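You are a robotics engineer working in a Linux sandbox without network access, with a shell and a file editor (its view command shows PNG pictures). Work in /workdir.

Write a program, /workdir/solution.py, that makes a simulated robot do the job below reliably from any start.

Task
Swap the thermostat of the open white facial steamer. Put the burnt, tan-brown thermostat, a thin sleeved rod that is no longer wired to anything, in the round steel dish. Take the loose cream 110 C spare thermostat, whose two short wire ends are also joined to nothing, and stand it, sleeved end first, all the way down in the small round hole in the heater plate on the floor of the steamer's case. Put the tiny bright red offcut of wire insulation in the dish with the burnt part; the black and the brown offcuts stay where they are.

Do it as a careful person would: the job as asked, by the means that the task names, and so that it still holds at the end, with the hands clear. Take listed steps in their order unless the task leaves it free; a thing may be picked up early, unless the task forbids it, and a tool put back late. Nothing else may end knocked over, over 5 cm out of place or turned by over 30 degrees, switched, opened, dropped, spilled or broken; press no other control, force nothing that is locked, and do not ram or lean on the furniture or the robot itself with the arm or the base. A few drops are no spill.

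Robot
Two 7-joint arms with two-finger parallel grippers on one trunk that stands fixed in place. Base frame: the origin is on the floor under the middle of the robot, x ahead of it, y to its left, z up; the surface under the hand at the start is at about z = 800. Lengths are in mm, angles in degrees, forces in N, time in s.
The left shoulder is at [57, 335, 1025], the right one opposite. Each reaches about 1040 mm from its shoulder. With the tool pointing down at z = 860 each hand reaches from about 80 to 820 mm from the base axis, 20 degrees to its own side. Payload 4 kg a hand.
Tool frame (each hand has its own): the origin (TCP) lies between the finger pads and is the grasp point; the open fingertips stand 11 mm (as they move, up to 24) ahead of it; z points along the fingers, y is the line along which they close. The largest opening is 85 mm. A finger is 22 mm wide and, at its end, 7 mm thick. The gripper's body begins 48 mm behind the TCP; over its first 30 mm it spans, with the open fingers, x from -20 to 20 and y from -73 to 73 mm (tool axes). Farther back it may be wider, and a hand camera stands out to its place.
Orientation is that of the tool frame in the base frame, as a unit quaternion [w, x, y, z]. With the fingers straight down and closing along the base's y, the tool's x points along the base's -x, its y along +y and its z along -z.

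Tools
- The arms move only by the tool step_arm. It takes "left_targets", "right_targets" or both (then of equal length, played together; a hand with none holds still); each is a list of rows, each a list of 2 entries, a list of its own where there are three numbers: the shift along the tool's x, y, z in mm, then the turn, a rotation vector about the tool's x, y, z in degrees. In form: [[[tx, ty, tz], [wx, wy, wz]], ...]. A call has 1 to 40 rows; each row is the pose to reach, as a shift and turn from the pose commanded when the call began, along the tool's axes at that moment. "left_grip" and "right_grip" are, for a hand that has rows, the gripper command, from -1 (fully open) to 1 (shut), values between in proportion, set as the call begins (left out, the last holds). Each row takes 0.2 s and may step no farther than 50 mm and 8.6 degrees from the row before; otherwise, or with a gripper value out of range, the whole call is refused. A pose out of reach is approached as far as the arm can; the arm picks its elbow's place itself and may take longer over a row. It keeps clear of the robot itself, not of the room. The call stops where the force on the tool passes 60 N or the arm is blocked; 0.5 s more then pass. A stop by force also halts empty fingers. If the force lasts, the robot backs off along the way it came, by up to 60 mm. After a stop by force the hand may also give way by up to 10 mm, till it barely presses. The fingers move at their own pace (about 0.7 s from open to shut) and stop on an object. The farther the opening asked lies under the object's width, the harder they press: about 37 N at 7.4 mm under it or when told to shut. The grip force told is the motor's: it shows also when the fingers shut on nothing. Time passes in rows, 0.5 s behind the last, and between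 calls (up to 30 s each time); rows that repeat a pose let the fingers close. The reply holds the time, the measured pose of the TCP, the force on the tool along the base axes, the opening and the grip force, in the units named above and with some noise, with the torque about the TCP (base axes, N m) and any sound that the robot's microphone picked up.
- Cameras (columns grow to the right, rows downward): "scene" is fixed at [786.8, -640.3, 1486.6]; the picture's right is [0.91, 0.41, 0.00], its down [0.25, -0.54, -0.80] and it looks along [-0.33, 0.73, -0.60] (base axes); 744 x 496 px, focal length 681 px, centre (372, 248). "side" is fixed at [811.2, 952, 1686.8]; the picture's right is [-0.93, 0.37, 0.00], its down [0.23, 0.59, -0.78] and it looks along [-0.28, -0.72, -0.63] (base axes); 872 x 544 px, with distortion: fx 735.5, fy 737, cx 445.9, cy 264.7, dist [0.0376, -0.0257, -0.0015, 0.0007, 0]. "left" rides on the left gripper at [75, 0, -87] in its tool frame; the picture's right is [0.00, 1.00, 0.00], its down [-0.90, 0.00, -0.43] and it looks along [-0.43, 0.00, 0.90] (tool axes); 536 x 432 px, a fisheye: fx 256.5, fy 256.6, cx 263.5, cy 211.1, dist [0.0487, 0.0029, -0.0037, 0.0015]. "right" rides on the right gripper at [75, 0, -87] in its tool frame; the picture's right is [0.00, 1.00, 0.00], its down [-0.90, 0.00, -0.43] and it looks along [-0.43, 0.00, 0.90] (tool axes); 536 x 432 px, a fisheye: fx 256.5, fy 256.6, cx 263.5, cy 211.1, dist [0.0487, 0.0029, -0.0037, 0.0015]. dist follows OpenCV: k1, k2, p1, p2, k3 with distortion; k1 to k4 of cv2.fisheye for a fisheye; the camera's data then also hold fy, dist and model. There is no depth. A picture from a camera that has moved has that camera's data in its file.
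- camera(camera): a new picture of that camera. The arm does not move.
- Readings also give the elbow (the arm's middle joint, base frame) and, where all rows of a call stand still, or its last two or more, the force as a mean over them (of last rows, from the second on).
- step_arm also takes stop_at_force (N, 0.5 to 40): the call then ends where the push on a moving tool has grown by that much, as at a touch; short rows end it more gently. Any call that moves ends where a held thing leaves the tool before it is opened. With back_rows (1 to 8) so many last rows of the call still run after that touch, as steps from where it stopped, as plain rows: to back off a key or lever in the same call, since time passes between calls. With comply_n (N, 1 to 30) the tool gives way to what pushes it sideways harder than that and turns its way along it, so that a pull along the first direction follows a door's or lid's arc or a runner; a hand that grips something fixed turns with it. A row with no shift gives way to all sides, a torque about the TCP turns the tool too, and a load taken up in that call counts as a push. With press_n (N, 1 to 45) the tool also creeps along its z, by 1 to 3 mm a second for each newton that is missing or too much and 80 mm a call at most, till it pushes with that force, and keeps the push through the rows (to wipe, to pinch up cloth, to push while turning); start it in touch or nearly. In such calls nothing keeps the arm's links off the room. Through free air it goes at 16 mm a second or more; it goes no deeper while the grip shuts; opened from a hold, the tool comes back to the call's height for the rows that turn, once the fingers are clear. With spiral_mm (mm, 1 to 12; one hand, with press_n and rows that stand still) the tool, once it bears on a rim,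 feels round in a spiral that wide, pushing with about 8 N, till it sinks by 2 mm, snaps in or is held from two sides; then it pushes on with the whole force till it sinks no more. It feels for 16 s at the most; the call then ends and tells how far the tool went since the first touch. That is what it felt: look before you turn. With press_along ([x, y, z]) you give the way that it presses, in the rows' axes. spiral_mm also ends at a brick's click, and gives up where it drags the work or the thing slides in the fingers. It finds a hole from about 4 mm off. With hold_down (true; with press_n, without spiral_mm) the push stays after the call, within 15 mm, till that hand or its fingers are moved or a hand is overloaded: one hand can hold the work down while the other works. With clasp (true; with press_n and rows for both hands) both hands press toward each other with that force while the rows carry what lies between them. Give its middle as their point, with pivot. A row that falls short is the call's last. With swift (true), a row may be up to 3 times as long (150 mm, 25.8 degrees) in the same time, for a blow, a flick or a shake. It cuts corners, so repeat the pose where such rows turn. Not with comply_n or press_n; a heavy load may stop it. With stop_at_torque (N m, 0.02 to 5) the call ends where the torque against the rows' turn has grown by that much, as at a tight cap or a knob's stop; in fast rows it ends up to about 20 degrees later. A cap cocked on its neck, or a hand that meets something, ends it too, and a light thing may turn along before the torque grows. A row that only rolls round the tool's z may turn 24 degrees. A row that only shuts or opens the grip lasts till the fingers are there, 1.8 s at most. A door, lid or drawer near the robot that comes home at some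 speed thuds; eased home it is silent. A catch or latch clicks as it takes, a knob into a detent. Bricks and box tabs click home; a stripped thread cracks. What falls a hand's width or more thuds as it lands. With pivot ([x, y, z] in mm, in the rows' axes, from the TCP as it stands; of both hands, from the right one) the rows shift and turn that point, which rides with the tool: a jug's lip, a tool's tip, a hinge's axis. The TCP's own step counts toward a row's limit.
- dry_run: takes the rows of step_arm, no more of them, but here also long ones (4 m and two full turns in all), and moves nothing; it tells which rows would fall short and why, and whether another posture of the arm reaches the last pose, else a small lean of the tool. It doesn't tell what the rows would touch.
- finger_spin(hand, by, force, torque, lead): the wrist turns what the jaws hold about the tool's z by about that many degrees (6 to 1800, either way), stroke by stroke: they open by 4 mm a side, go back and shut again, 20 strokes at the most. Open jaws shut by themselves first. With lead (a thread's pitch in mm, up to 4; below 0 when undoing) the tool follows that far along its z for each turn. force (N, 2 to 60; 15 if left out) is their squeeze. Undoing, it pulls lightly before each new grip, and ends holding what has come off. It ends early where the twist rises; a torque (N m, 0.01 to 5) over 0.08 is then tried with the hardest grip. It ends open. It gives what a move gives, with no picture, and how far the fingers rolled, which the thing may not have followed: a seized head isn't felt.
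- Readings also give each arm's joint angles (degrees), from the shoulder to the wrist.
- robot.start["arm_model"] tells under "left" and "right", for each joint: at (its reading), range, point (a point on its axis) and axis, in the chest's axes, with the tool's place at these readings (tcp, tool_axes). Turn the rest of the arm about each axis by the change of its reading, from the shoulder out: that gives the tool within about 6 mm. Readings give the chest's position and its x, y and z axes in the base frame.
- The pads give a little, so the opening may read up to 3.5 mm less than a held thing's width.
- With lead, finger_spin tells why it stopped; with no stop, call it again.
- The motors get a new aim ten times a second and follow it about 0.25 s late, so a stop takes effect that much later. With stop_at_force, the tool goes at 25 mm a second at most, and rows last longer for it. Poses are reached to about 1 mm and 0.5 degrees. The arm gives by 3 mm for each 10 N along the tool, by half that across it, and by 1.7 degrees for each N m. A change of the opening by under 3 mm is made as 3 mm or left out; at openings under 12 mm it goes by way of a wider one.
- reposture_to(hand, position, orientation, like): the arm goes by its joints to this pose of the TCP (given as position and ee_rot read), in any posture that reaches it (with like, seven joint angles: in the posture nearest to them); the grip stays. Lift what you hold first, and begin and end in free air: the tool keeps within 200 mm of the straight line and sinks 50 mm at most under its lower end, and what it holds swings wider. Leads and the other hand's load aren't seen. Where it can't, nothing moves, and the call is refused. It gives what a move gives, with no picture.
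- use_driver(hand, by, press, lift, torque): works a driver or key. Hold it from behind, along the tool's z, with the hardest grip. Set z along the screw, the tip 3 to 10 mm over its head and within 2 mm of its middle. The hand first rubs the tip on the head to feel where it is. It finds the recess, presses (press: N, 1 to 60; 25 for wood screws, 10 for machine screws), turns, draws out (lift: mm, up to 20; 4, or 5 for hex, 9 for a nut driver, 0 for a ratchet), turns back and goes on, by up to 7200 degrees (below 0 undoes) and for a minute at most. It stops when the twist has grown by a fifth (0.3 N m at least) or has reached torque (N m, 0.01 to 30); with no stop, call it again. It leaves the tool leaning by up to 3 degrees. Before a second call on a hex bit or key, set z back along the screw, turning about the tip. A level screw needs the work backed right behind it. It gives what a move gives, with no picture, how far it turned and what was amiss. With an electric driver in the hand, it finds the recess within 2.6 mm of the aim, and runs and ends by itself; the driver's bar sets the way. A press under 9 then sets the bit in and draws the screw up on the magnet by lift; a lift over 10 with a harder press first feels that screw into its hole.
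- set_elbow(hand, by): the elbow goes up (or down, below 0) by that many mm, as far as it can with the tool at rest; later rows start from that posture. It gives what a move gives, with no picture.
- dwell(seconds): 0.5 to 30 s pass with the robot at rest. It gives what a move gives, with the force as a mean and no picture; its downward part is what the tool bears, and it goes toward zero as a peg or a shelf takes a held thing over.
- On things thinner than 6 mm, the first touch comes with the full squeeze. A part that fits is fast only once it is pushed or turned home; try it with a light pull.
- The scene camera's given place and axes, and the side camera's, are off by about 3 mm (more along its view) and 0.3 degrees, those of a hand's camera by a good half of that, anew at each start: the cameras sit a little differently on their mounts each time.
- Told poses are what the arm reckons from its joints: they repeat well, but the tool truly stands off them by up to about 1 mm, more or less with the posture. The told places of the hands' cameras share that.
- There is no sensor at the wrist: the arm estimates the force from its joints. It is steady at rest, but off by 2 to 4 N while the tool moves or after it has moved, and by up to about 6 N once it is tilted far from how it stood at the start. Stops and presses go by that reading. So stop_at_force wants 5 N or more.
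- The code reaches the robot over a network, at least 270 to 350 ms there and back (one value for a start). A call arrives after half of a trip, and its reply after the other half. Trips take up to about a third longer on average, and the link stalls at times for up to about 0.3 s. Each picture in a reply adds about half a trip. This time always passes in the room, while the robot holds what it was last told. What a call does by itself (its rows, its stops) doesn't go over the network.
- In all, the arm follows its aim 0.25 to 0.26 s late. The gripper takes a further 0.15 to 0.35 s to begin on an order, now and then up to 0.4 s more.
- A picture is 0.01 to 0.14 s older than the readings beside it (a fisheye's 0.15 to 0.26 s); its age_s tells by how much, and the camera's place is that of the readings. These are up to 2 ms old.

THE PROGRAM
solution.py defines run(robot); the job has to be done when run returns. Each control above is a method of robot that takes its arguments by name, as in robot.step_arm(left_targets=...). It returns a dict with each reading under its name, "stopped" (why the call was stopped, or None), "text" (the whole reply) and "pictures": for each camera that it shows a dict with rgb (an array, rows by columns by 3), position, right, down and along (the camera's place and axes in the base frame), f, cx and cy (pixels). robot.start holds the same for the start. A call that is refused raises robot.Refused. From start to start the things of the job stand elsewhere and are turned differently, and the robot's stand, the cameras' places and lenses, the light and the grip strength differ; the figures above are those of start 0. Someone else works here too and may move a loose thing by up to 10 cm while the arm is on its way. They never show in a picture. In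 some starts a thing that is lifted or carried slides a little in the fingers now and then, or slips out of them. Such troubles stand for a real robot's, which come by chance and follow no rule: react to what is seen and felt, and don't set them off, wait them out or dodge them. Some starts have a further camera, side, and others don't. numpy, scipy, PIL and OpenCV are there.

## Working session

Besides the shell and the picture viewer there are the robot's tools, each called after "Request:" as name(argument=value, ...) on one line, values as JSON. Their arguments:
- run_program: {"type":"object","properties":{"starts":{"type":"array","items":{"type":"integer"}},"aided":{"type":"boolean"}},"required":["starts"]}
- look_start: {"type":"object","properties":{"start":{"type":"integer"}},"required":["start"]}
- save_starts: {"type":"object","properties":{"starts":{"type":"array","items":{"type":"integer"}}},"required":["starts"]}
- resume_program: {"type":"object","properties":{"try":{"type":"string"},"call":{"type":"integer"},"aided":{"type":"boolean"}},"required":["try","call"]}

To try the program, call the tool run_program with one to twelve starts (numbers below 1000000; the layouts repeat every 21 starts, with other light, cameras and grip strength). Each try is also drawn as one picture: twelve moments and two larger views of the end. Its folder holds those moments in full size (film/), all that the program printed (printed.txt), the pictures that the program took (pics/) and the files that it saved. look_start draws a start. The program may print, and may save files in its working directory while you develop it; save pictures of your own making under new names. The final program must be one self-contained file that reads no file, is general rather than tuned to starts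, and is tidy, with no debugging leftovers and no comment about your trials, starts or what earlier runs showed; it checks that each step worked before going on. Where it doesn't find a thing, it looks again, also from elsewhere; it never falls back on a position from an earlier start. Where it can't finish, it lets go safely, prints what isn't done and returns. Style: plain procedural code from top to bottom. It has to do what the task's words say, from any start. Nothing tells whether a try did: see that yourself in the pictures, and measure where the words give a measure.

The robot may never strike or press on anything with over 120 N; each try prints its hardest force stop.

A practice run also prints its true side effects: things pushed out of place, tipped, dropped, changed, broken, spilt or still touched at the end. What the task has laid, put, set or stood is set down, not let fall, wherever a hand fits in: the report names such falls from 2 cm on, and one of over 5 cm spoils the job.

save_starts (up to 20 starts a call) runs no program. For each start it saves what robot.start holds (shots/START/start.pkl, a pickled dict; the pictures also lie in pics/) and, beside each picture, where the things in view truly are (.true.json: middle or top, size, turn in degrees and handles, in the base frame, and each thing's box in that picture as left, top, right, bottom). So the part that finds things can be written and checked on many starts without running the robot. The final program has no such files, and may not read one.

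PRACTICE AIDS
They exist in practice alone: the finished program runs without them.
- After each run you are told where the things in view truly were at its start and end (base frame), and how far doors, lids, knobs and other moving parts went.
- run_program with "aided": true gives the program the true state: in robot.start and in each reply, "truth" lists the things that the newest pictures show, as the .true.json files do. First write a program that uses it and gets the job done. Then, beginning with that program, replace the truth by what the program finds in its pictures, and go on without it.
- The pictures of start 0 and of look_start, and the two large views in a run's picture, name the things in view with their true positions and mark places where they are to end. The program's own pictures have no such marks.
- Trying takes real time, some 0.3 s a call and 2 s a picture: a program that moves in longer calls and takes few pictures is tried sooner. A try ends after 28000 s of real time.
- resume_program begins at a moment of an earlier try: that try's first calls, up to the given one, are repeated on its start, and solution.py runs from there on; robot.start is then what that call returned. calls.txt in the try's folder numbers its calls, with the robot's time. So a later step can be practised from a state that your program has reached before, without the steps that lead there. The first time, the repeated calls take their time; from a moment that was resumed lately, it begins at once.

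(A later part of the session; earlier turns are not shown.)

Request:
run_program(starts=[1003,1018,1004,1005,1006], aided=true)

```text
start 1003: the program ran to its end; ended at 155 s after 90 calls; force stops 0; side effects: old thermostat was dropped, not set down; burnt thermostat was let fall 5 cm into its place; picture: runs/019_start1003/film.png
truly, at the start (base frame, mm): burnt thermostat middle [719.0, 220.0, 809.0], turned -90.0 degrees; steel parts dish middle [332.0, 370.0, 821.0], turned -137.0 degrees; spare thermostat middle [430.0, -181.0, 804.0], turned 0.0 degrees; heater hole top [673.0, -40.0, 819.0], turned -90.0 degrees; heat knob middle [545.0, -74.0, 889.0], turned to 35.0 degrees (shut -35.0, open 35.0); steamer power switch middle [542.0, -19.0, 884.0], turned to -25.0 degrees (shut -25.0, open 25.0); steamer cord middle [543.0, 441.0, 807.0]; arm set screw middle [641.0, -92.0, 886.0], turned to 0.0 degrees (shut 0.0, open 540.0); white switch lead middle [605.0, 13.0, 900.0]; insulating tape middle [650.0, 285.0, 814.0], turned 50.0 degrees; wired thermostat middle [596.0, -82.0, 844.0], turned 177.0 degrees; thermostat lead middle [614.0, -54.0, 861.0]; blackened fuse middle [620.0, 420.0, 803.0], turned -11.0 degrees; red wire splice middle [655.0, -48.0, 882.0], turned 106.0 degrees; red wire middle [646.0, -10.0, 884.0]; thermostat lead middle [599.0, -30.0, 842.0]
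truly, at the end (base frame, mm): burnt thermostat middle [604.0, 261.0, 809.0], turned -102.0 degrees; steel parts dish middle [332.0, 370.0, 821.0], turned -137.0 degrees; spare thermostat middle [430.0, -181.0, 804.0], turned 0.0 degrees; heater hole top [673.0, -40.0, 819.0], turned -90.0 degrees; insulation offcut middle [450.0, -50.0, 802.0], turned -90.0 degrees; steamer cord middle [543.0, 441.0, 807.0]; pliers middle [559.0, -568.0, 808.0], turned -15.0 degrees; fuse test button middle [594.0, 630.0, 831.0], slid to -0.0 (shut 0.0, open 2.0); insulation offcut middle [595.0, -445.0, 802.0], turned 110.0 degrees; blackened fuse middle [620.0, 420.0, 803.0], turned -11.0 degrees; fuse tester middle [630.0, 630.0, 818.0], turned -90.0 degrees; steam nozzle middle [645.0, -300.0, 870.0], turned to 0.0 degrees (shut 0.0, open 90.0); insulating tape middle [665.0, -660.0, 809.0], turned -20.0 degrees; steamer plug middle [736.0, 485.0, 818.0], turned -90.0 degrees; insulating tape middle [650.0, 285.0, 814.0], turned 50.0 degrees; insulation offcut middle [715.0, 390.0, 802.0], turned 75.0 degrees
truly, parts that move: heat knob turns from -35 (shut) to 35 (open) degrees: 35 at the start, 35 to 35 on the way, 35 at the end; steamer power switch turns from -25 (shut) to 25 (open) degrees: -25 at the start, -25 to -25 on the way, -25 at the end; arm set screw turns from 0 (shut) to 540 (open) degrees: 0 at the start, 0 to 0 on the way, 0 at the end; steam nozzle turns from 0 (shut) to 90 (open) degrees: -0 at the start, -0 to -0 on the way, 0 at the end; rear strap screw turns from 0 (shut) to 540 (open) degrees: 0 at the start, 0 to 0 on the way, 0 at the end; fuse test button slides from 0 (shut) to 2 (open) mm: -0 at the start, -0 to -0 on the way, -0 at the end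; outlet breaker turns from -25 (shut) to 25 (open) degrees: 25 at the start, 25 to 25 on the way, 25 at the end
Stopped: the burnt thermostat could not be picked up. Not done: put the burnt thermostat in the dish; stand the spare in the hole; put the red offcut in the dish; see that the burnt thermostat is still in the dish.

start 1018: the program ran to its end; ended at 450 s after 221 calls; force stops 0; side effects: none; picture: runs/019_start1018/film.png
truly, at the start (base frame, mm): burnt thermostat middle [769.0, 220.0, 809.0], turned -90.0 degrees; steel parts dish middle [370.0, 320.0, 821.0], turned -83.0 degrees; spare thermostat middle [480.0, -181.0, 804.0], turned 0.0 degrees; heater hole top [723.0, -40.0, 819.0], turned -90.0 degrees; heat knob middle [595.0, -74.0, 889.0], turned to 35.0 degrees (shut -35.0, open 35.0); steamer power switch middle [592.0, -19.0, 884.0], turned to -25.0 degrees (shut -25.0, open 25.0); white switch lead middle [655.0, 13.0, 900.0]; wired thermostat middle [646.0, -82.0, 844.0], turned 177.0 degrees; thermostat lead middle [664.0, -54.0, 861.0]; arm set screw middle [691.0, -92.0, 886.0], turned to 0.0 degrees (shut 0.0, open 540.0); thermostat lead middle [649.0, -30.0, 842.0]; white lamp lead middle [669.0, 26.0, 881.0]; red wire splice middle [705.0, -48.0, 882.0], turned 106.0 degrees; brown wire splice middle [669.0, -35.0, 842.0], turned 16.0 degrees; red wire middle [696.0, -10.0, 884.0]; facial steamer middle [695.0, -58.0, 875.0], turned -90.0 degrees
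truly, at the end (base frame, mm): burnt thermostat middle [365.0, 338.0, 818.0], turned -90.0 degrees; steel parts dish middle [370.0, 320.0, 821.0], turned -83.0 degrees; spare thermostat middle [722.0, -39.0, 850.0], turned 100.0 degrees; heater hole top [723.0, -40.0, 819.0], turned -90.0 degrees; insulation offcut middle [369.0, 299.0, 816.0], turned -96.0 degrees; steamer cord middle [593.0, 441.0, 807.0]; pliers middle [609.0, -568.0, 808.0], turned -15.0 degrees; fuse test button middle [644.0, 630.0, 831.0], slid to -0.0 (shut 0.0, open 2.0); insulation offcut middle [645.0, -445.0, 802.0], turned 110.0 degrees; blackened fuse middle [670.0, 420.0, 803.0], turned -11.0 degrees; fuse tester middle [680.0, 630.0, 818.0], turned -90.0 degrees; steam nozzle middle [694.0, -300.0, 870.0], turned to 0.0 degrees (shut 0.0, open 90.0); insulating tape middle [715.0, -660.0, 809.0], turned -20.0 degrees; steamer plug middle [786.0, 485.0, 818.0], turned -90.0 degrees; insulating tape middle [700.0, 285.0, 814.0], turned 50.0 degrees
truly, parts that move: heat knob turns from -35 (shut) to 35 (open) degrees: 35 at the start, 35 to 35 on the way, 35 at the end; steamer power switch turns from -25 (shut) to 25 (open) degrees: -25 at the start, -25 to -25 on the way, -25 at the end; arm set screw turns from 0 (shut) to 540 (open) degrees: 0 at the start, 0 to 0 on the way, 0 at the end; steam nozzle turns from 0 (shut) to 90 (open) degrees: -0 at the start, -0 to -0 on the way, 0 at the end; rear strap screw turns from 0 (shut) to 540 (open) degrees: 0 at the start, 0 to 0 on the way, 0 at the end; fuse test button slides from 0 (shut) to 2 (open) mm: -0 at the start, -0 to -0 on the way, -0 at the end; front strap screw turns from 0 (shut) to 540 (open) degrees: 0 at the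 start, 0 to 0 on the way, 0 at the end; nose plate screw turns from 0 (shut) to 540 (open) degrees: 0 at the start, 0 to 0 on the way, 0 at the end
The burnt thermostat and the red offcut lie in the dish; the spare stands in the hole.

start 1004: the program ran to its end; ended at 166 s after 87 calls; force stops 0; side effects: none; picture: runs/019_start1004/film.png
truly, at the start (base frame, mm): burnt thermostat middle [769.0, 220.0, 809.0], turned -90.0 degrees; steel parts dish middle [353.0, 261.0, 821.0], turned -73.0 degrees; spare thermostat middle [480.0, -181.0, 804.0], turned 0.0 degrees; heater hole top [723.0, -40.0, 819.0], turned -90.0 degrees; insulation offcut middle [500.0, -50.0, 802.0], turned -90.0 degrees; heat knob middle [595.0, -74.0, 889.0], turned to 35.0 degrees (shut -35.0, open 35.0); steamer power switch middle [592.0, -19.0, 884.0], turned to -25.0 degrees (shut -25.0, open 25.0); wired thermostat middle [646.0, -82.0, 844.0], turned 177.0 degrees; arm set screw middle [691.0, -92.0, 886.0], turned to 0.0 degrees (shut 0.0, open 540.0); thermostat lead middle [664.0, -54.0, 861.0]; white switch lead middle [655.0, 13.0, 900.0]; thermostat lead middle [649.0, -30.0, 842.0]; red wire splice middle [705.0, -48.0, 882.0], turned 106.0 degrees; steam nozzle middle [695.0, -300.0, 870.0], turned to -0.0 degrees (shut 0.0, open 90.0); facial steamer middle [695.0, -58.0, 875.0], turned -90.0 degrees; brown wire splice middle [669.0, -35.0, 842.0], turned 16.0 degrees
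truly, at the end (base frame, mm): burnt thermostat middle [347.0, 280.0, 818.0], turned -90.0 degrees; steel parts dish middle [353.0, 261.0, 821.0], turned -73.0 degrees; spare thermostat middle [441.0, -58.0, 831.0], turned -7.0 degrees; heater hole top [723.0, -40.0, 819.0], turned -90.0 degrees; insulation offcut middle [500.0, -50.0, 802.0], turned -90.0 degrees; steamer cord middle [593.0, 441.0, 807.0]; pliers middle [609.0, -568.0, 808.0], turned -15.0 degrees; fuse test button middle [644.0, 630.0, 831.0], slid to -0.0 (shut 0.0, open 2.0); insulation offcut middle [645.0, -445.0, 802.0], turned 110.0 degrees; blackened fuse middle [670.0, 420.0, 803.0], turned -11.0 degrees; fuse tester middle [680.0, 630.0, 818.0], turned -90.0 degrees; steam nozzle middle [695.0, -300.0, 870.0], turned to -0.0 degrees (shut 0.0, open 90.0); insulating tape middle [715.0, -660.0, 809.0], turned -20.0 degrees; steamer plug middle [786.0, 485.0, 818.0], turned -90.0 degrees; insulating tape middle [700.0, 285.0, 814.0], turned 50.0 degrees; insulation offcut middle [765.0, 390.0, 802.0], turned 75.0 degrees
truly, parts that move: heat knob turns from -35 (shut) to 35 (open) degrees: 35 at the start, 35 to 35 on the way, 35 at the end; steamer power switch turns from -25 (shut) to 25 (open) degrees: -25 at the start, -25 to -25 on the way, -25 at the end; arm set screw turns from 0 (shut) to 540 (open) degrees: 0 at the start, 0 to 0 on the way, 0 at the end; steam nozzle turns from 0 (shut) to 90 (open) degrees: -0 at the start, -0 to -0 on the way, -0 at the end; rear strap screw turns from 0 (shut) to 540 (open) degrees: 0 at the start, 0 to 0 on the way, 0 at the end; nose plate screw turns from 0 (shut) to 540 (open) degrees: 0 at the start, 0 to 0 on the way, 0 at the end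; front strap screw turns from 0 (shut) to 540 (open) degrees: 0 at the start, 0 to 0 on the way, 0 at the end; corner plate screw turns from 0 (shut) to 540 (open) degrees: 0 at the start, 0 to 0 on the way, 0 at the end
Stopped: the spare thermostat is not to be seen. Not done: stand the spare in the hole; put the red offcut in the dish; see that the burnt thermostat is still in the dish.

start 1005: the program ran to its end; ended at 242 s after 114 calls; force stops 0; side effects: none; picture: runs/019_start1005/film.png
truly, at the start (base frame, mm): burnt thermostat middle [719.0, 220.0, 809.0], turned -90.0 degrees; steel parts dish middle [323.0, -39.0, 821.0], turned -78.0 degrees; spare thermostat middle [430.0, -181.0, 804.0], turned 0.0 degrees; heater hole top [673.0, -40.0, 819.0], turned -90.0 degrees; steamer power switch middle [542.0, -19.0, 884.0], turned to -25.0 degrees (shut -25.0, open 25.0); white switch lead middle [605.0, 13.0, 900.0]; white lamp lead middle [619.0, 26.0, 881.0]; heat knob middle [545.0, -74.0, 889.0], turned to 35.0 degrees (shut -35.0, open 35.0); red wire middle [646.0, -10.0, 884.0]; brown wire middle [619.0, 5.0, 851.0]; blue wire middle [661.0, 14.0, 871.0]; thermostat lead middle [599.0, -30.0, 842.0]; thermostat lead middle [614.0, -54.0, 861.0]; red wire splice middle [655.0, -48.0, 882.0], turned 106.0 degrees; brown wire splice middle [619.0, -35.0, 842.0], turned 16.0 degrees; heater wire middle [662.0, -2.0, 857.0]
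truly, at the end (base frame, mm): burnt thermostat middle [320.0, -19.0, 818.0], turned -90.0 degrees; steel parts dish middle [323.0, -39.0, 821.0], turned -78.0 degrees; spare thermostat middle [674.0, -40.0, 850.0], turned 101.0 degrees; heater hole top [673.0, -40.0, 819.0], turned -90.0 degrees; steamer cord middle [543.0, 441.0, 807.0]; pliers middle [559.0, -568.0, 808.0], turned -15.0 degrees; fuse test button middle [594.0, 630.0, 831.0], slid to -0.0 (shut 0.0, open 2.0); insulation offcut middle [595.0, -445.0, 802.0], turned 110.0 degrees; blackened fuse middle [620.0, 420.0, 803.0], turned -11.0 degrees; fuse tester middle [630.0, 630.0, 818.0], turned -90.0 degrees; steam nozzle middle [645.0, -300.0, 870.0], turned to 0.0 degrees (shut 0.0, open 90.0); insulating tape middle [665.0, -660.0, 809.0], turned -20.0 degrees; steamer plug middle [736.0, 485.0, 818.0], turned -90.0 degrees; insulation offcut middle [715.0, 390.0, 802.0], turned 75.0 degrees; insulating tape middle [650.0, 285.0, 814.0], turned 50.0 degrees; outlet breaker middle [827.0, 556.0, 846.0], turned to 25.0 degrees (shut -25.0, open 25.0)
truly, parts that move: steamer power switch turns from -25 (shut) to 25 (open) degrees: -25 at the start, -25 to -25 on the way, -25 at the end; heat knob turns from -35 (shut) to 35 (open) degrees: 35 at the start, 35 to 35 on the way, 35 at the end; steam nozzle turns from 0 (shut) to 90 (open) degrees: -0 at the start, -0 to -0 on the way, 0 at the end; rear strap screw turns from 0 (shut) to 540 (open) degrees: 0 at the start, 0 to 0 on the way, 0 at the end; arm set screw turns from 0 (shut) to 540 (open) degrees: 0 at the start, 0 to 0 on the way, 0 at the end; fuse test button slides from 0 (shut) to 2 (open) mm: -0 at the start, -0 to -0 on the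 way, -0 at the end; front strap screw turns from 0 (shut) to 540 (open) degrees: 0 at the start, 0 to 0 on the way, 0 at the end; nose plate screw turns from 0 (shut) to 540 (open) degrees: 0 at the start, 0 to 0 on the way, 0 at the end
The burnt thermostat and the red offcut lie in the dish; the spare stands in the hole.

start 1006: the program ran to its end; ended at 224 s after 108 calls; force stops 0; side effects: dish was pushed out of place; picture: runs/019_start1006/film.png
truly, at the start (base frame, mm): burnt thermostat middle [769.0, 170.0, 809.0], turned -90.0 degrees; steel parts dish middle [360.0, 138.0, 821.0], turned 162.0 degrees; spare thermostat middle [480.0, -231.0, 804.0], turned 0.0 degrees; insulation offcut middle [500.0, -100.0, 802.0], turned -90.0 degrees; heat knob middle [595.0, -124.0, 889.0], turned to 35.0 degrees (shut -35.0, open 35.0); steamer power switch middle [592.0, -69.0, 884.0], turned to -25.0 degrees (shut -25.0, open 25.0); white switch lead middle [655.0, -37.0, 900.0]; wired thermostat middle [646.0, -132.0, 844.0], turned 177.0 degrees; thermostat lead middle [664.0, -104.0, 861.0]; steamer cord middle [593.0, 391.0, 807.0]; red wire splice middle [705.0, -98.0, 882.0], turned 106.0 degrees; white lamp lead middle [669.0, -24.0, 881.0]; insulating tape middle [700.0, 235.0, 814.0], turned 50.0 degrees; red wire middle [696.0, -60.0, 884.0]; facial steamer middle [695.0, -107.0, 875.0], turned -90.0 degrees; brown wire middle [669.0, -45.0, 851.0]
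truly, at the end (base frame, mm): burnt thermostat middle [387.0, 76.0, 818.0], turned -90.0 degrees; steel parts dish middle [389.0, 56.0, 821.0], turned 163.0 degrees; spare thermostat middle [722.0, -90.0, 850.0], turned 10.0 degrees; insulation offcut middle [391.0, 39.0, 816.0], turned -90.0 degrees; fuse test button middle [644.0, 580.0, 831.0], slid to -0.0 (shut 0.0, open 2.0); steamer cord middle [593.0, 391.0, 807.0]; pliers middle [609.0, -618.0, 808.0], turned -15.0 degrees; insulation offcut middle [645.0, -495.0, 802.0], turned 110.0 degrees; fuse tester middle [680.0, 580.0, 818.0], turned -90.0 degrees; steam nozzle middle [695.0, -350.0, 870.0], turned to 0.0 degrees (shut 0.0, open 90.0); blackened fuse middle [670.0, 370.0, 803.0], turned -11.0 degrees; steamer plug middle [786.0, 435.0, 818.0], turned -90.0 degrees; insulating tape middle [715.0, -710.0, 809.0], turned -20.0 degrees; insulating tape middle [700.0, 235.0, 814.0], turned 50.0 degrees; heat knob middle [595.0, -124.0, 889.0], turned to 35.0 degrees (shut -35.0, open 35.0)
truly, parts that move: heat knob turns from -35 (shut) to 35 (open) degrees: 35 at the start, 35 to 35 on the way, 35 at the end; steamer power switch turns from -25 (shut) to 25 (open) degrees: -25 at the start, -25 to -25 on the way, -25 at the end; steam nozzle turns from 0 (shut) to 90 (open) degrees: -0 at the start, -0 to -0 on the way, 0 at the end; arm set screw turns from 0 (shut) to 540 (open) degrees: 0 at the start, 0 to 0 on the way, 0 at the end; fuse test button slides from 0 (shut) to 2 (open) mm: -0 at the start, -0 to -0 on the way, -0 at the end; rear strap screw turns from 0 (shut) to 540 (open) degrees: 0 at the start, 0 to 0 on the way, 0 at the end; nose plate screw turns from 0 (shut) to 540 (open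) degrees: 0 at the start, 0 to 0 on the way, 0 at the end
The burnt thermostat and the red offcut lie in the dish; the spare stands in the hole.
```

```bash
cd /workdir && ls && wc -l src/*.py && python3 tr.py runs/019_start1003 | head -120
```

```text
base.py
body.py
build.sh
ds.py
exp1.py
exp2.py
fb.py
kin.py
mont.py
off.py
pics
runs
shots
solution.py
src
start0
summ.py
t1.py
t10.py
t11.py
t2.py
t3.py
t4.py
t5.py
t6.py
t7.py
t8.py
t9.py
tr.py
v
v1_dev.py
v2_dev.py
vis.py
   74 src/a_head.py
  287 src/b_move.py
   81 src/c_cam.py
   78 src/collect.py
  195 src/d_find.py
   56 src/dev.py
  494 src/e_job.py
   59 src/faults.py
 1324 total
== runs/019_start1003
PLAN [('slip','travel<carry_to_dish','b',0.3),('slip','travel<carry_to_dish','o',0.5)] | SURVEY | f0.76 | f0.82 | f-0.0 | burnt@730,218(-1.0,0.0) | burnt@726,218(-1.0,0.0) | pinch left = True | SLIP injected left [611.6,265.3,883.2] | carry_to_dish left = False | f0.2 | burnt@614,257(-1.0,0.2) | burnt@610,258(-1.0,0.2) | lower left = False | pinch left = False | f0.19 | burnt@615,257(-1.0,0.2) | burnt@610,258(-1.0,0.2) | lower left = False | pinch left = False | f0.2 | burnt@614,257(-1.0,0.2) | burnt@610,258(-1.0,0.2) | lower left = False | pinch left = False | f0.2 | burnt@614,257(-1.0,0.2) | burnt@610,258(-1.0,0.2) | lower left = False | pinch left = False | f0.2 | burnt@615,257(-1.0,0.2) | burnt@610,258(-1.0,0.2) | lower left = False | pinch left = False | f0.21 | burnt@614,257(-1.0,0.2) | burnt@610,258(-1.0,0.2) | lower left = False | pinch left = False | f0.21 | burnt@614,257(-1.0,0.2) | burnt@610,258(-1.0,0.2) | lower left = False | pinch left = False | f0.2 | burnt@614,257(-1.0,0.2) | burnt@610,258(-1.0,0.2) | lower left = False | pinch left = False | f0.2 | burnt@614,257(-1.0,0.2) | burnt@610,258(-1.0,0.2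) | lower left = False | pinch left = False | f0.2 | burnt@615,257(-1.0,0.2) | burnt@610,258(-1.0,0.2) | lower left = False | pinch left = False | f0.19 | burnt@614,257(-1.0,0.2) | burnt@610,258(-1.0,0.2) | lower left = False | pinch left = False | f0.2 | burnt@614,257(-1.0,0.2) | burnt@610,258(-1.0,0.2) | lower left = False | pinch left = False
```

```bash
cd /workdir && cat src/a_head.py src/b_move.py
```

```text
"""Swap the thermostat of the facial steamer.

Lengths are in mm, angles in degrees, places in the base frame.
"""
import cv2
import numpy as np
from scipy.ndimage import map_coordinates
from scipy.optimize import minimize
from scipy.signal import fftconvolve
from scipy.spatial.transform import Rotation

UP = np.array([0.0, 0.0, 1.0])
SIDE = {"left": 1.0, "right": -1.0}
TABLE = 800.0
GROUND = 2.0  # over the table: things lie on the bare bench or on a thin mat
CARRY = 59.0  # over the table: clear of the small clutter and of the dish

# The hand, in its tool frame.
FINGERTIP = 24.0
CAMERA_AT = np.array([75.0, 0.0, -87.0])
CAMERA_TILT = 25.55
JAWS_READY = 24.0
JAWS_ASKEW = (44.0, 1.8)  # wide enough to straddle a thing that turns as they close
HAND_BULK = np.array(
    [(x, y, z) for z, xs, ys in (
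        (22, (-11, 11), (-19, 0, 19)), (-15, (-14, 14), (-36, 0, 36)),
        (-42, (-20, 20), (-52, 0, 52)), (-68, (-20, 20), (-68, -34, 0, 34, 68)),
        (-86, (-56, -28, 66, 90), (-20, 20)), (-112, (-56, 98), (-20, 20)),
        (-140, (-40, 0, 40, 78), (-46, 0, 46)), (-190, (-45, 45), (-45, 45)),
        (-250, (-45, 45), (-45, 45)))
     for x in xs for y in ys], float)

# The steamer, in its own frame: x runs from the control panel to the far wall, y to the round end.
RIM_HALF = [(0, -109), (80, -109), (86, -107), (87.5, -101), (56.5, 70), (51, 84), (41, 96),
            (28, 104), (14, 108.5), (0, 110)]
RIM = np.array(RIM_HALF + [(-x, y) for x, y in RIM_HALF[-2:0:-1]], float)
RIM_HEIGHT = 145.0
PANEL = np.array([(-110, -45), (-50, -45), (-50, 62), (-110, 62)], float)
NOZZLE = np.array([(-22, -290), (22, -290), (22, -105), (-22, -105)], float)
HOLE_AT = np.array([28.0, 17.0])
PAST_SPLICE = np.array([9.0, 5.0])  # from the hole, away from the wire splice that hangs over it
SIGHTING = ((-1, 9), (3, 14), (-4, 12), (8, 13))  # from the hole; the splice is not behind the rod
HOLE_HEIGHT, HOLE_DEPTH, HOLE_RADIUS = 52.0, 33.0, 5.0

DISH_RADIUS, DISH_HEIGHT, DISH_FLOOR = 74.0, 42.0, 14.5

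# A thermostat from its tip: metal cap, sleeve, two wire ends.
CAP, SLEEVE, WIRES, ROD_RADIUS = 6.5, 34.0, 21.5, 3.5
PROTRUSION = 50.0  # of a thermostat that is held by its wire ends, past the fingertips
INSERT_LEAN = 15.0

# The loose things. `tint` weighs the logarithms of red, green and blue so that the thing stands
# out by one of the `levels`; `warm` and `yellow` bound its log(red / blue) and log(green / blue).
# The fingers come down at the first of the openings `jaws` and close to the second. The offcut
# is so thin that they would ride over its side, so the hand is turned to take it by its ends.
BURNT = dict(name="burnt thermostat", length=37, width=7, jaws=(JAWS_READY, 0), turned=0,
             tint=(0, 1, -1), levels=(0.06, 0.1, 0.17, 0.27), warm=(0.235, 0.6), yellow=(0.1, 0.36))
SPARE = dict(name="spare thermostat", length=37, width=7, jaws=(JAWS_READY, 0), turned=0,
             tint=(0, 1, 0), levels=(0.3, 0.5, 0.7, 0.95), warm=(-0.2, 0.235), yellow=(0.06, 0.22))
OFFCUT = dict(name="red offcut", length=16, width=3, jaws=(30, 12), turned=90,
              tint=(1, 0, -1), levels=(0.2, 0.32, 0.5, 0.7), warm=(0.88, 3), yellow=(-0.16, 0.025))
OFFCUT_ON_STEEL = dict(OFFCUT, warm=(0.4, 3), yellow=(-0.16, 0.08))  # the dish's shine pales it

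# Pairs of poses for looking over the bench: x, y to each side, height over the table, lean.
SURVEY = ((580, 220, 290, 25), (400, 230, 300, 0), (590, 400, 260, 25), (470, 150, 240, 15),
          (400, 450, 260, 0))

state = {}


class Unfinished(Exception):
    """A step that could not be done."""


# ---------------------------------------------------------------- geometry

def unit(v):
    return np.asarray(v, float) / np.linalg.norm(v)


def level(azimuth):
    """The level unit vector with this azimuth."""
    return np.array([np.cos(np.radians(azimuth)), np.sin(np.radians(azimuth)), 0.0])


def azimuth_of(v):
    return float(np.degrees(np.arctan2(v[1], v[0])))


def wrap(angle):
    return (angle + 180.0) % 360.0 - 180.0


def turn(vector):
    return Rotation.from_rotvec(vector, degrees=True).as_matrix()


def turn_between(a, b):
    """The rotation vector of the shortest turn from direction a to direction b."""
    axis = np.cross(a, b)
    sine = np.linalg.norm(axis)
    return axis / max(sine, 1e-9) * np.degrees(np.arctan2(sine, np.dot(a, b)))


def frame(heading, lean=0.0, toward=None):
    """Tool axes: the camera's side faces `heading`, the fingers lean from plumb `toward`."""
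    upright = np.column_stack([level(heading), level(heading - 90), -UP])
    return turn(lean * level((heading if toward is None else toward) - 90)) @ upright


def on_steamer(xy):
    """Base coordinates of points given in the steamer's frame."""
    x, y, yaw = state["steamer"]
    return np.asarray(xy, float) @ turn(yaw * UP)[:2, :2].T + (x, y)


# ---------------------------------------------------------------- reach and clearance

def measure_arms(start):
    chest, axes = np.array(start["chest position"]), np.array(start["chest axes"])
    for hand, model in start["arm_model"].items():
        joints = np.array(model["point"])
        state[hand].update(
            shoulder=chest + np.array([*joints[0, :2], joints[1, 2]]) @ axes,
            upper=np.linalg.norm(joints[3] - joints[1]),
            fore=np.linalg.norm(joints[5] - joints[3]),
            wrist=np.linalg.norm(np.array(model["tcp"]) - joints[5]),
            roll_sign=-1.0 if np.dot(model["axis"][6], model["tool_axes"][2]) > 0 else 1.0)


def to_wrist(hand, position, axes):
    return position - state[hand]["wrist"] * axes[:, 2] - state[hand]["shoulder"]


def swing_and_heading(hand, position, axes, roll=0.0):
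    """Splits tool axes into a lean and a heading, the latter unwound as the last joint is."""
    swing = turn_between(-UP, axes[:, 2])
    near = azimuth_of(to_wrist(hand, position, axes)) + roll
    return swing, near + wrap(azimuth_of(turn(-swing) @ axes[:, 0]) - near)


def reaches(hand, position, axes):
    """Whether the arm holds this pose with all its joints well off their ends."""
    upper, fore = state[hand]["upper"], state[hand]["fore"]
    span = to_wrist(hand, position, axes)
    length, bearing = np.linalg.norm(span), azimuth_of(span)
    if not 275 < length < upper + fore - 8:
        return False
    slope = np.arcsin(span[2] / length) - np.arccos(
        (fore ** 2 + length ** 2 - upper ** 2) / (2 * fore * length))
    forearm = np.cos(slope) * level(bearing) + np.sin(slope) * UP
    heading = swing_and_heading(hand, position, axes)[1]
    return forearm @ axes[:, 2] > np.cos(np.radians(110)) and abs(heading - bearing) < 155


def outside(points, outline):
    """How far each point lies outside a convex outline, seen from above."""
    edges = np.roll(outline, -1, 0) - outline
    normals = edges[:, ::-1] * (1, -1) / np.linalg.norm(edges, axis=1)[:, None]
    return (points[:, :2] @ normals.T - (outline * normals).sum(1)).max(1)


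def hanging(hand):
    """The points, in the tool's frame, at which the held thing sticks out past the fingers."""
    return state[hand]["hanging"] if holding(hand) else []


def clearance(hand, position, axes, with_dish=True):
    """The least gap between the hand, with what it holds, and the steamer or the dish."""
    points = position + np.vstack([HAND_BULK, *hanging(hand)]) @ axes.T
    height = points[:, 2] - TABLE
    gaps = [np.full(len(points), 100.0)]
    if "steamer" in state:
        taper = np.clip(RIM_HEIGHT - 15 - height, 0, 100) * 0.15
        gaps += [np.maximum(outside(points, on_steamer(RIM)) + taper, height - RIM_HEIGHT),
                 np.maximum(outside(points, on_steamer(PANEL)), np.abs(height - 88) - 36),
                 np.maximum(outside(points, on_steamer(NOZZLE)), np.abs(height - 85) - 45)]
    if with_dish and "dish" in state:
        radius = np.linalg.norm(points[:, :2] - state["dish"], axis=1)
        gaps.append(np.maximum(radius - DISH_RADIUS, height - DISH_HEIGHT))
    return np.min(gaps)


def leaned_to_reach(hand, position, axes):
    """The given axes, leaned along the arm by as little as brings the position within reach."""
    across = level(azimuth_of(position - state[hand]["shoulder"]) - 90)
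    for lean in sorted(range(-30, 56, 3), key=abs):
        if reaches(hand, position, turn(lean * across) @ axes):
            return turn(lean * across) @ axes
    return None


# ---------------------------------------------------------------- moving

def other(hand):
    return "left" if hand == "right" else "right"


def pose(hand):
    w, x, y, z = state["reading"][hand + "_ee_rot"]
    return (np.array(state["reading"][hand + "_position"], float),
            Rotation.from_quat([x, y, z, w]).as_matrix())


def opening(hand):
    return state["reading"][hand + "_opening"]


def holding(hand):
    """Whether something keeps the jaws from closing as far as they were asked to."""
    return state[hand]["asked"] + 0.7 < opening(hand) < 20


def command(**arguments):
    """One step_arm call; tells whether it ran to its end."""
    state["reading"] = state["robot"].step_arm(**arguments)
    return not state["reading"]["stopped"]


def ask_jaws(hand, width):
    """The step_arm argument that drives the jaws to an opening."""
    state[hand]["asked"] = width
    return {hand + "_grip": 1 - 2 * width / 85}


def still(hand, rows=1):
    return {hand + "_targets": [[[0, 0, 0], [0, 0, 0]]] * rows}


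def set_jaws(hand, width):
    command(**still(hand), **ask_jaws(hand, width))


def line(hand, start, goal, step=42.0, roll=0.0):
    """Evenly spaced poses after start up to goal, turning the way that the wrist can."""
    swing0, heading0 = swing_and_heading(hand, *start, roll)
    swing1, heading1 = swing_and_heading(hand, *goal)
    angle = np.linalg.norm(swing1 - swing0) + abs(heading1 - heading0)
    count = int(np.ceil(max(np.linalg.norm(goal[0] - start[0]) / step, angle / 7.8, 1)))
    return [(start[0] + t * (goal[0] - start[0]),
             turn(swing0 + t * (swing1 - swing0)) @ frame(heading0 + t * (heading1 - heading0)))
            for t in np.arange(1, count + 1) / count]


def path(hand, goals, step=42.0):
    """The poses from where the hand is through all goals."""
    start, poses = pose(hand), []
    roll = state[hand]["roll_sign"] * state["reading"][hand + "_joint angles"][6]
    for goal in goals:
        poses += line(hand, start, goal, step, roll)
        start, roll = goal, 0.0
    return poses


def play(paths, jaws=None, touch=None):
    """Runs a path for one hand or for both; tells whether nothing stopped it."""
    count = max(len(poses) for poses in paths.values()) + 1
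    chunk = int(np.ceil(count / np.ceil(count / 21)))
    for first in range(0, count, chunk):
        arguments = {} if touch is None else {"stop_at_force": touch}
        for hand, poses in paths.items():
            position, axes = pose(hand)
            padded = poses + poses[-1:] * (count - len(poses))
            arguments[hand + "_targets"] = [
                [(axes.T @ (p - position)).tolist(),
                 Rotation.from_matrix(axes.T @ r).as_rotvec(degrees=True).tolist()]
                for p, r in padded[first:first + chunk]]
            if jaws is not None:
                arguments.update(ask_jaws(hand, jaws))
        if not command(**arguments):
            return False
        for hand, poses in paths.items():
            if not arrived(hand, *poses[min(first + chunk, len(poses)) - 1]):
                settle(hand)
                return False
    return True


def reposture(hand, position, axes, like):
    """Takes the arm by its joints to a pose, in the posture nearest to the angles `like`."""
    x, y, z, w = Rotation.from_matrix(axes).as_quat().tolist()
    try:
        state["reading"] = state["robot"].reposture_to(
            hand=hand, position=position.tolist(), orientation=[w, x, y, z], like=list(like))
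    except state["robot"].Refused:
        pass


def settle(hand):
    """Makes the pose that the hand has reached the commanded one again."""
    reposture(hand, *pose(hand), state["reading"][hand + "_joint angles"])


def unwind(hand, position, axes):
    """Goes to a pose in free air with the elbow up and the joints far from their ends."""
    bearing = azimuth_of(to_wrist(hand, position, axes))
    roll = state[hand]["roll_sign"] * (swing_and_heading(hand, position, axes)[1] - bearing)
    reposture(hand, position, axes, [-SIDE[hand] * bearing, 20, 0, 85, 0, 70, roll])


def arrived(hand, position, axes):
    now, now_axes = pose(hand)
    return (np.linalg.norm(now - position) < 12
            and Rotation.from_matrix(now_axes.T @ axes).magnitude() < np.radians(5))


def move(hand, position, axes, step=42.0, jaws=None, touch=None):
    """Moves straight to a pose; tells whether the hand got there."""
    return play({hand: path(hand, [(position, axes)], step)}, jaws, touch)


def shift(hand, by, step=42.0, touch=None):
    position, axes = pose(hand)
    return move(hand, position + by, axes, step, touch=touch)


def raised(hand, position, axes, height):
    """The pose above this one with fingertips and load at least that high over the table."""
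    hang = max([FINGERTIP] + [-(axes @ point)[2] for point in hanging(hand)])
    above = np.array([*position[:2], max(position[2], TABLE + height + hang)])
    leaned = leaned_to_reach(hand, above, axes)
    return above, axes if leaned is None else leaned


def route(hand, position, axes):
    """The lowest way to a pose that passes over the clutter and clears steamer and dish."""
    ends = min(clearance(hand, *pose(hand)), clearance(hand, position, axes))
    for height in (CARRY, 100, 140, 175, 215):
        lifted, over = raised(hand, *pose(hand), height), raised(hand, position, axes, height)
        goals = [lifted] if lifted[0][2] > pose(hand)[0][2] + 2 else []
        goals += [over] if over[0][2] > position[2] + 2 else []
        goals.append((position, axes))
        if min(clearance(hand, *p) for p in path(hand, goals, 15)) > min(16, ends - 3):
            break
    return path(hand, goals)


def make_room(hand, position, axes):
    """Sends the other hand home if it is near the way of this one."""
    near, near_axes = pose(other(hand))
    body = np.array([near - d * near_axes[:, 2] for d in (0, 150, 300)])
    for p, r in path(hand, [(position, axes)]):
        if min(np.linalg.norm(body - (p - d * r[:, 2]), axis=1).min() for d in (0, 150, 300)) < 260:
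            go_home(other(hand))
            return


def travel(hand, position, axes, jaws=None):
    """Goes to a pose by a free way; tells whether the hand got there."""
    make_room(hand, position, axes)
    if not play({hand: route(hand, position, axes)}, jaws) and not state["reading"]["stopped"]:
        if move(hand, *raised(hand, *pose(hand), 230)):
            unwind(hand, *pose(hand))
            play({hand: route(hand, position, axes)}, jaws)
    return arrived(hand, position, axes)


def go_home(hand):
    play({hand: route(hand, np.array([470.0, 500.0 * SIDE[hand], TABLE + 260]), frame(0))})
```

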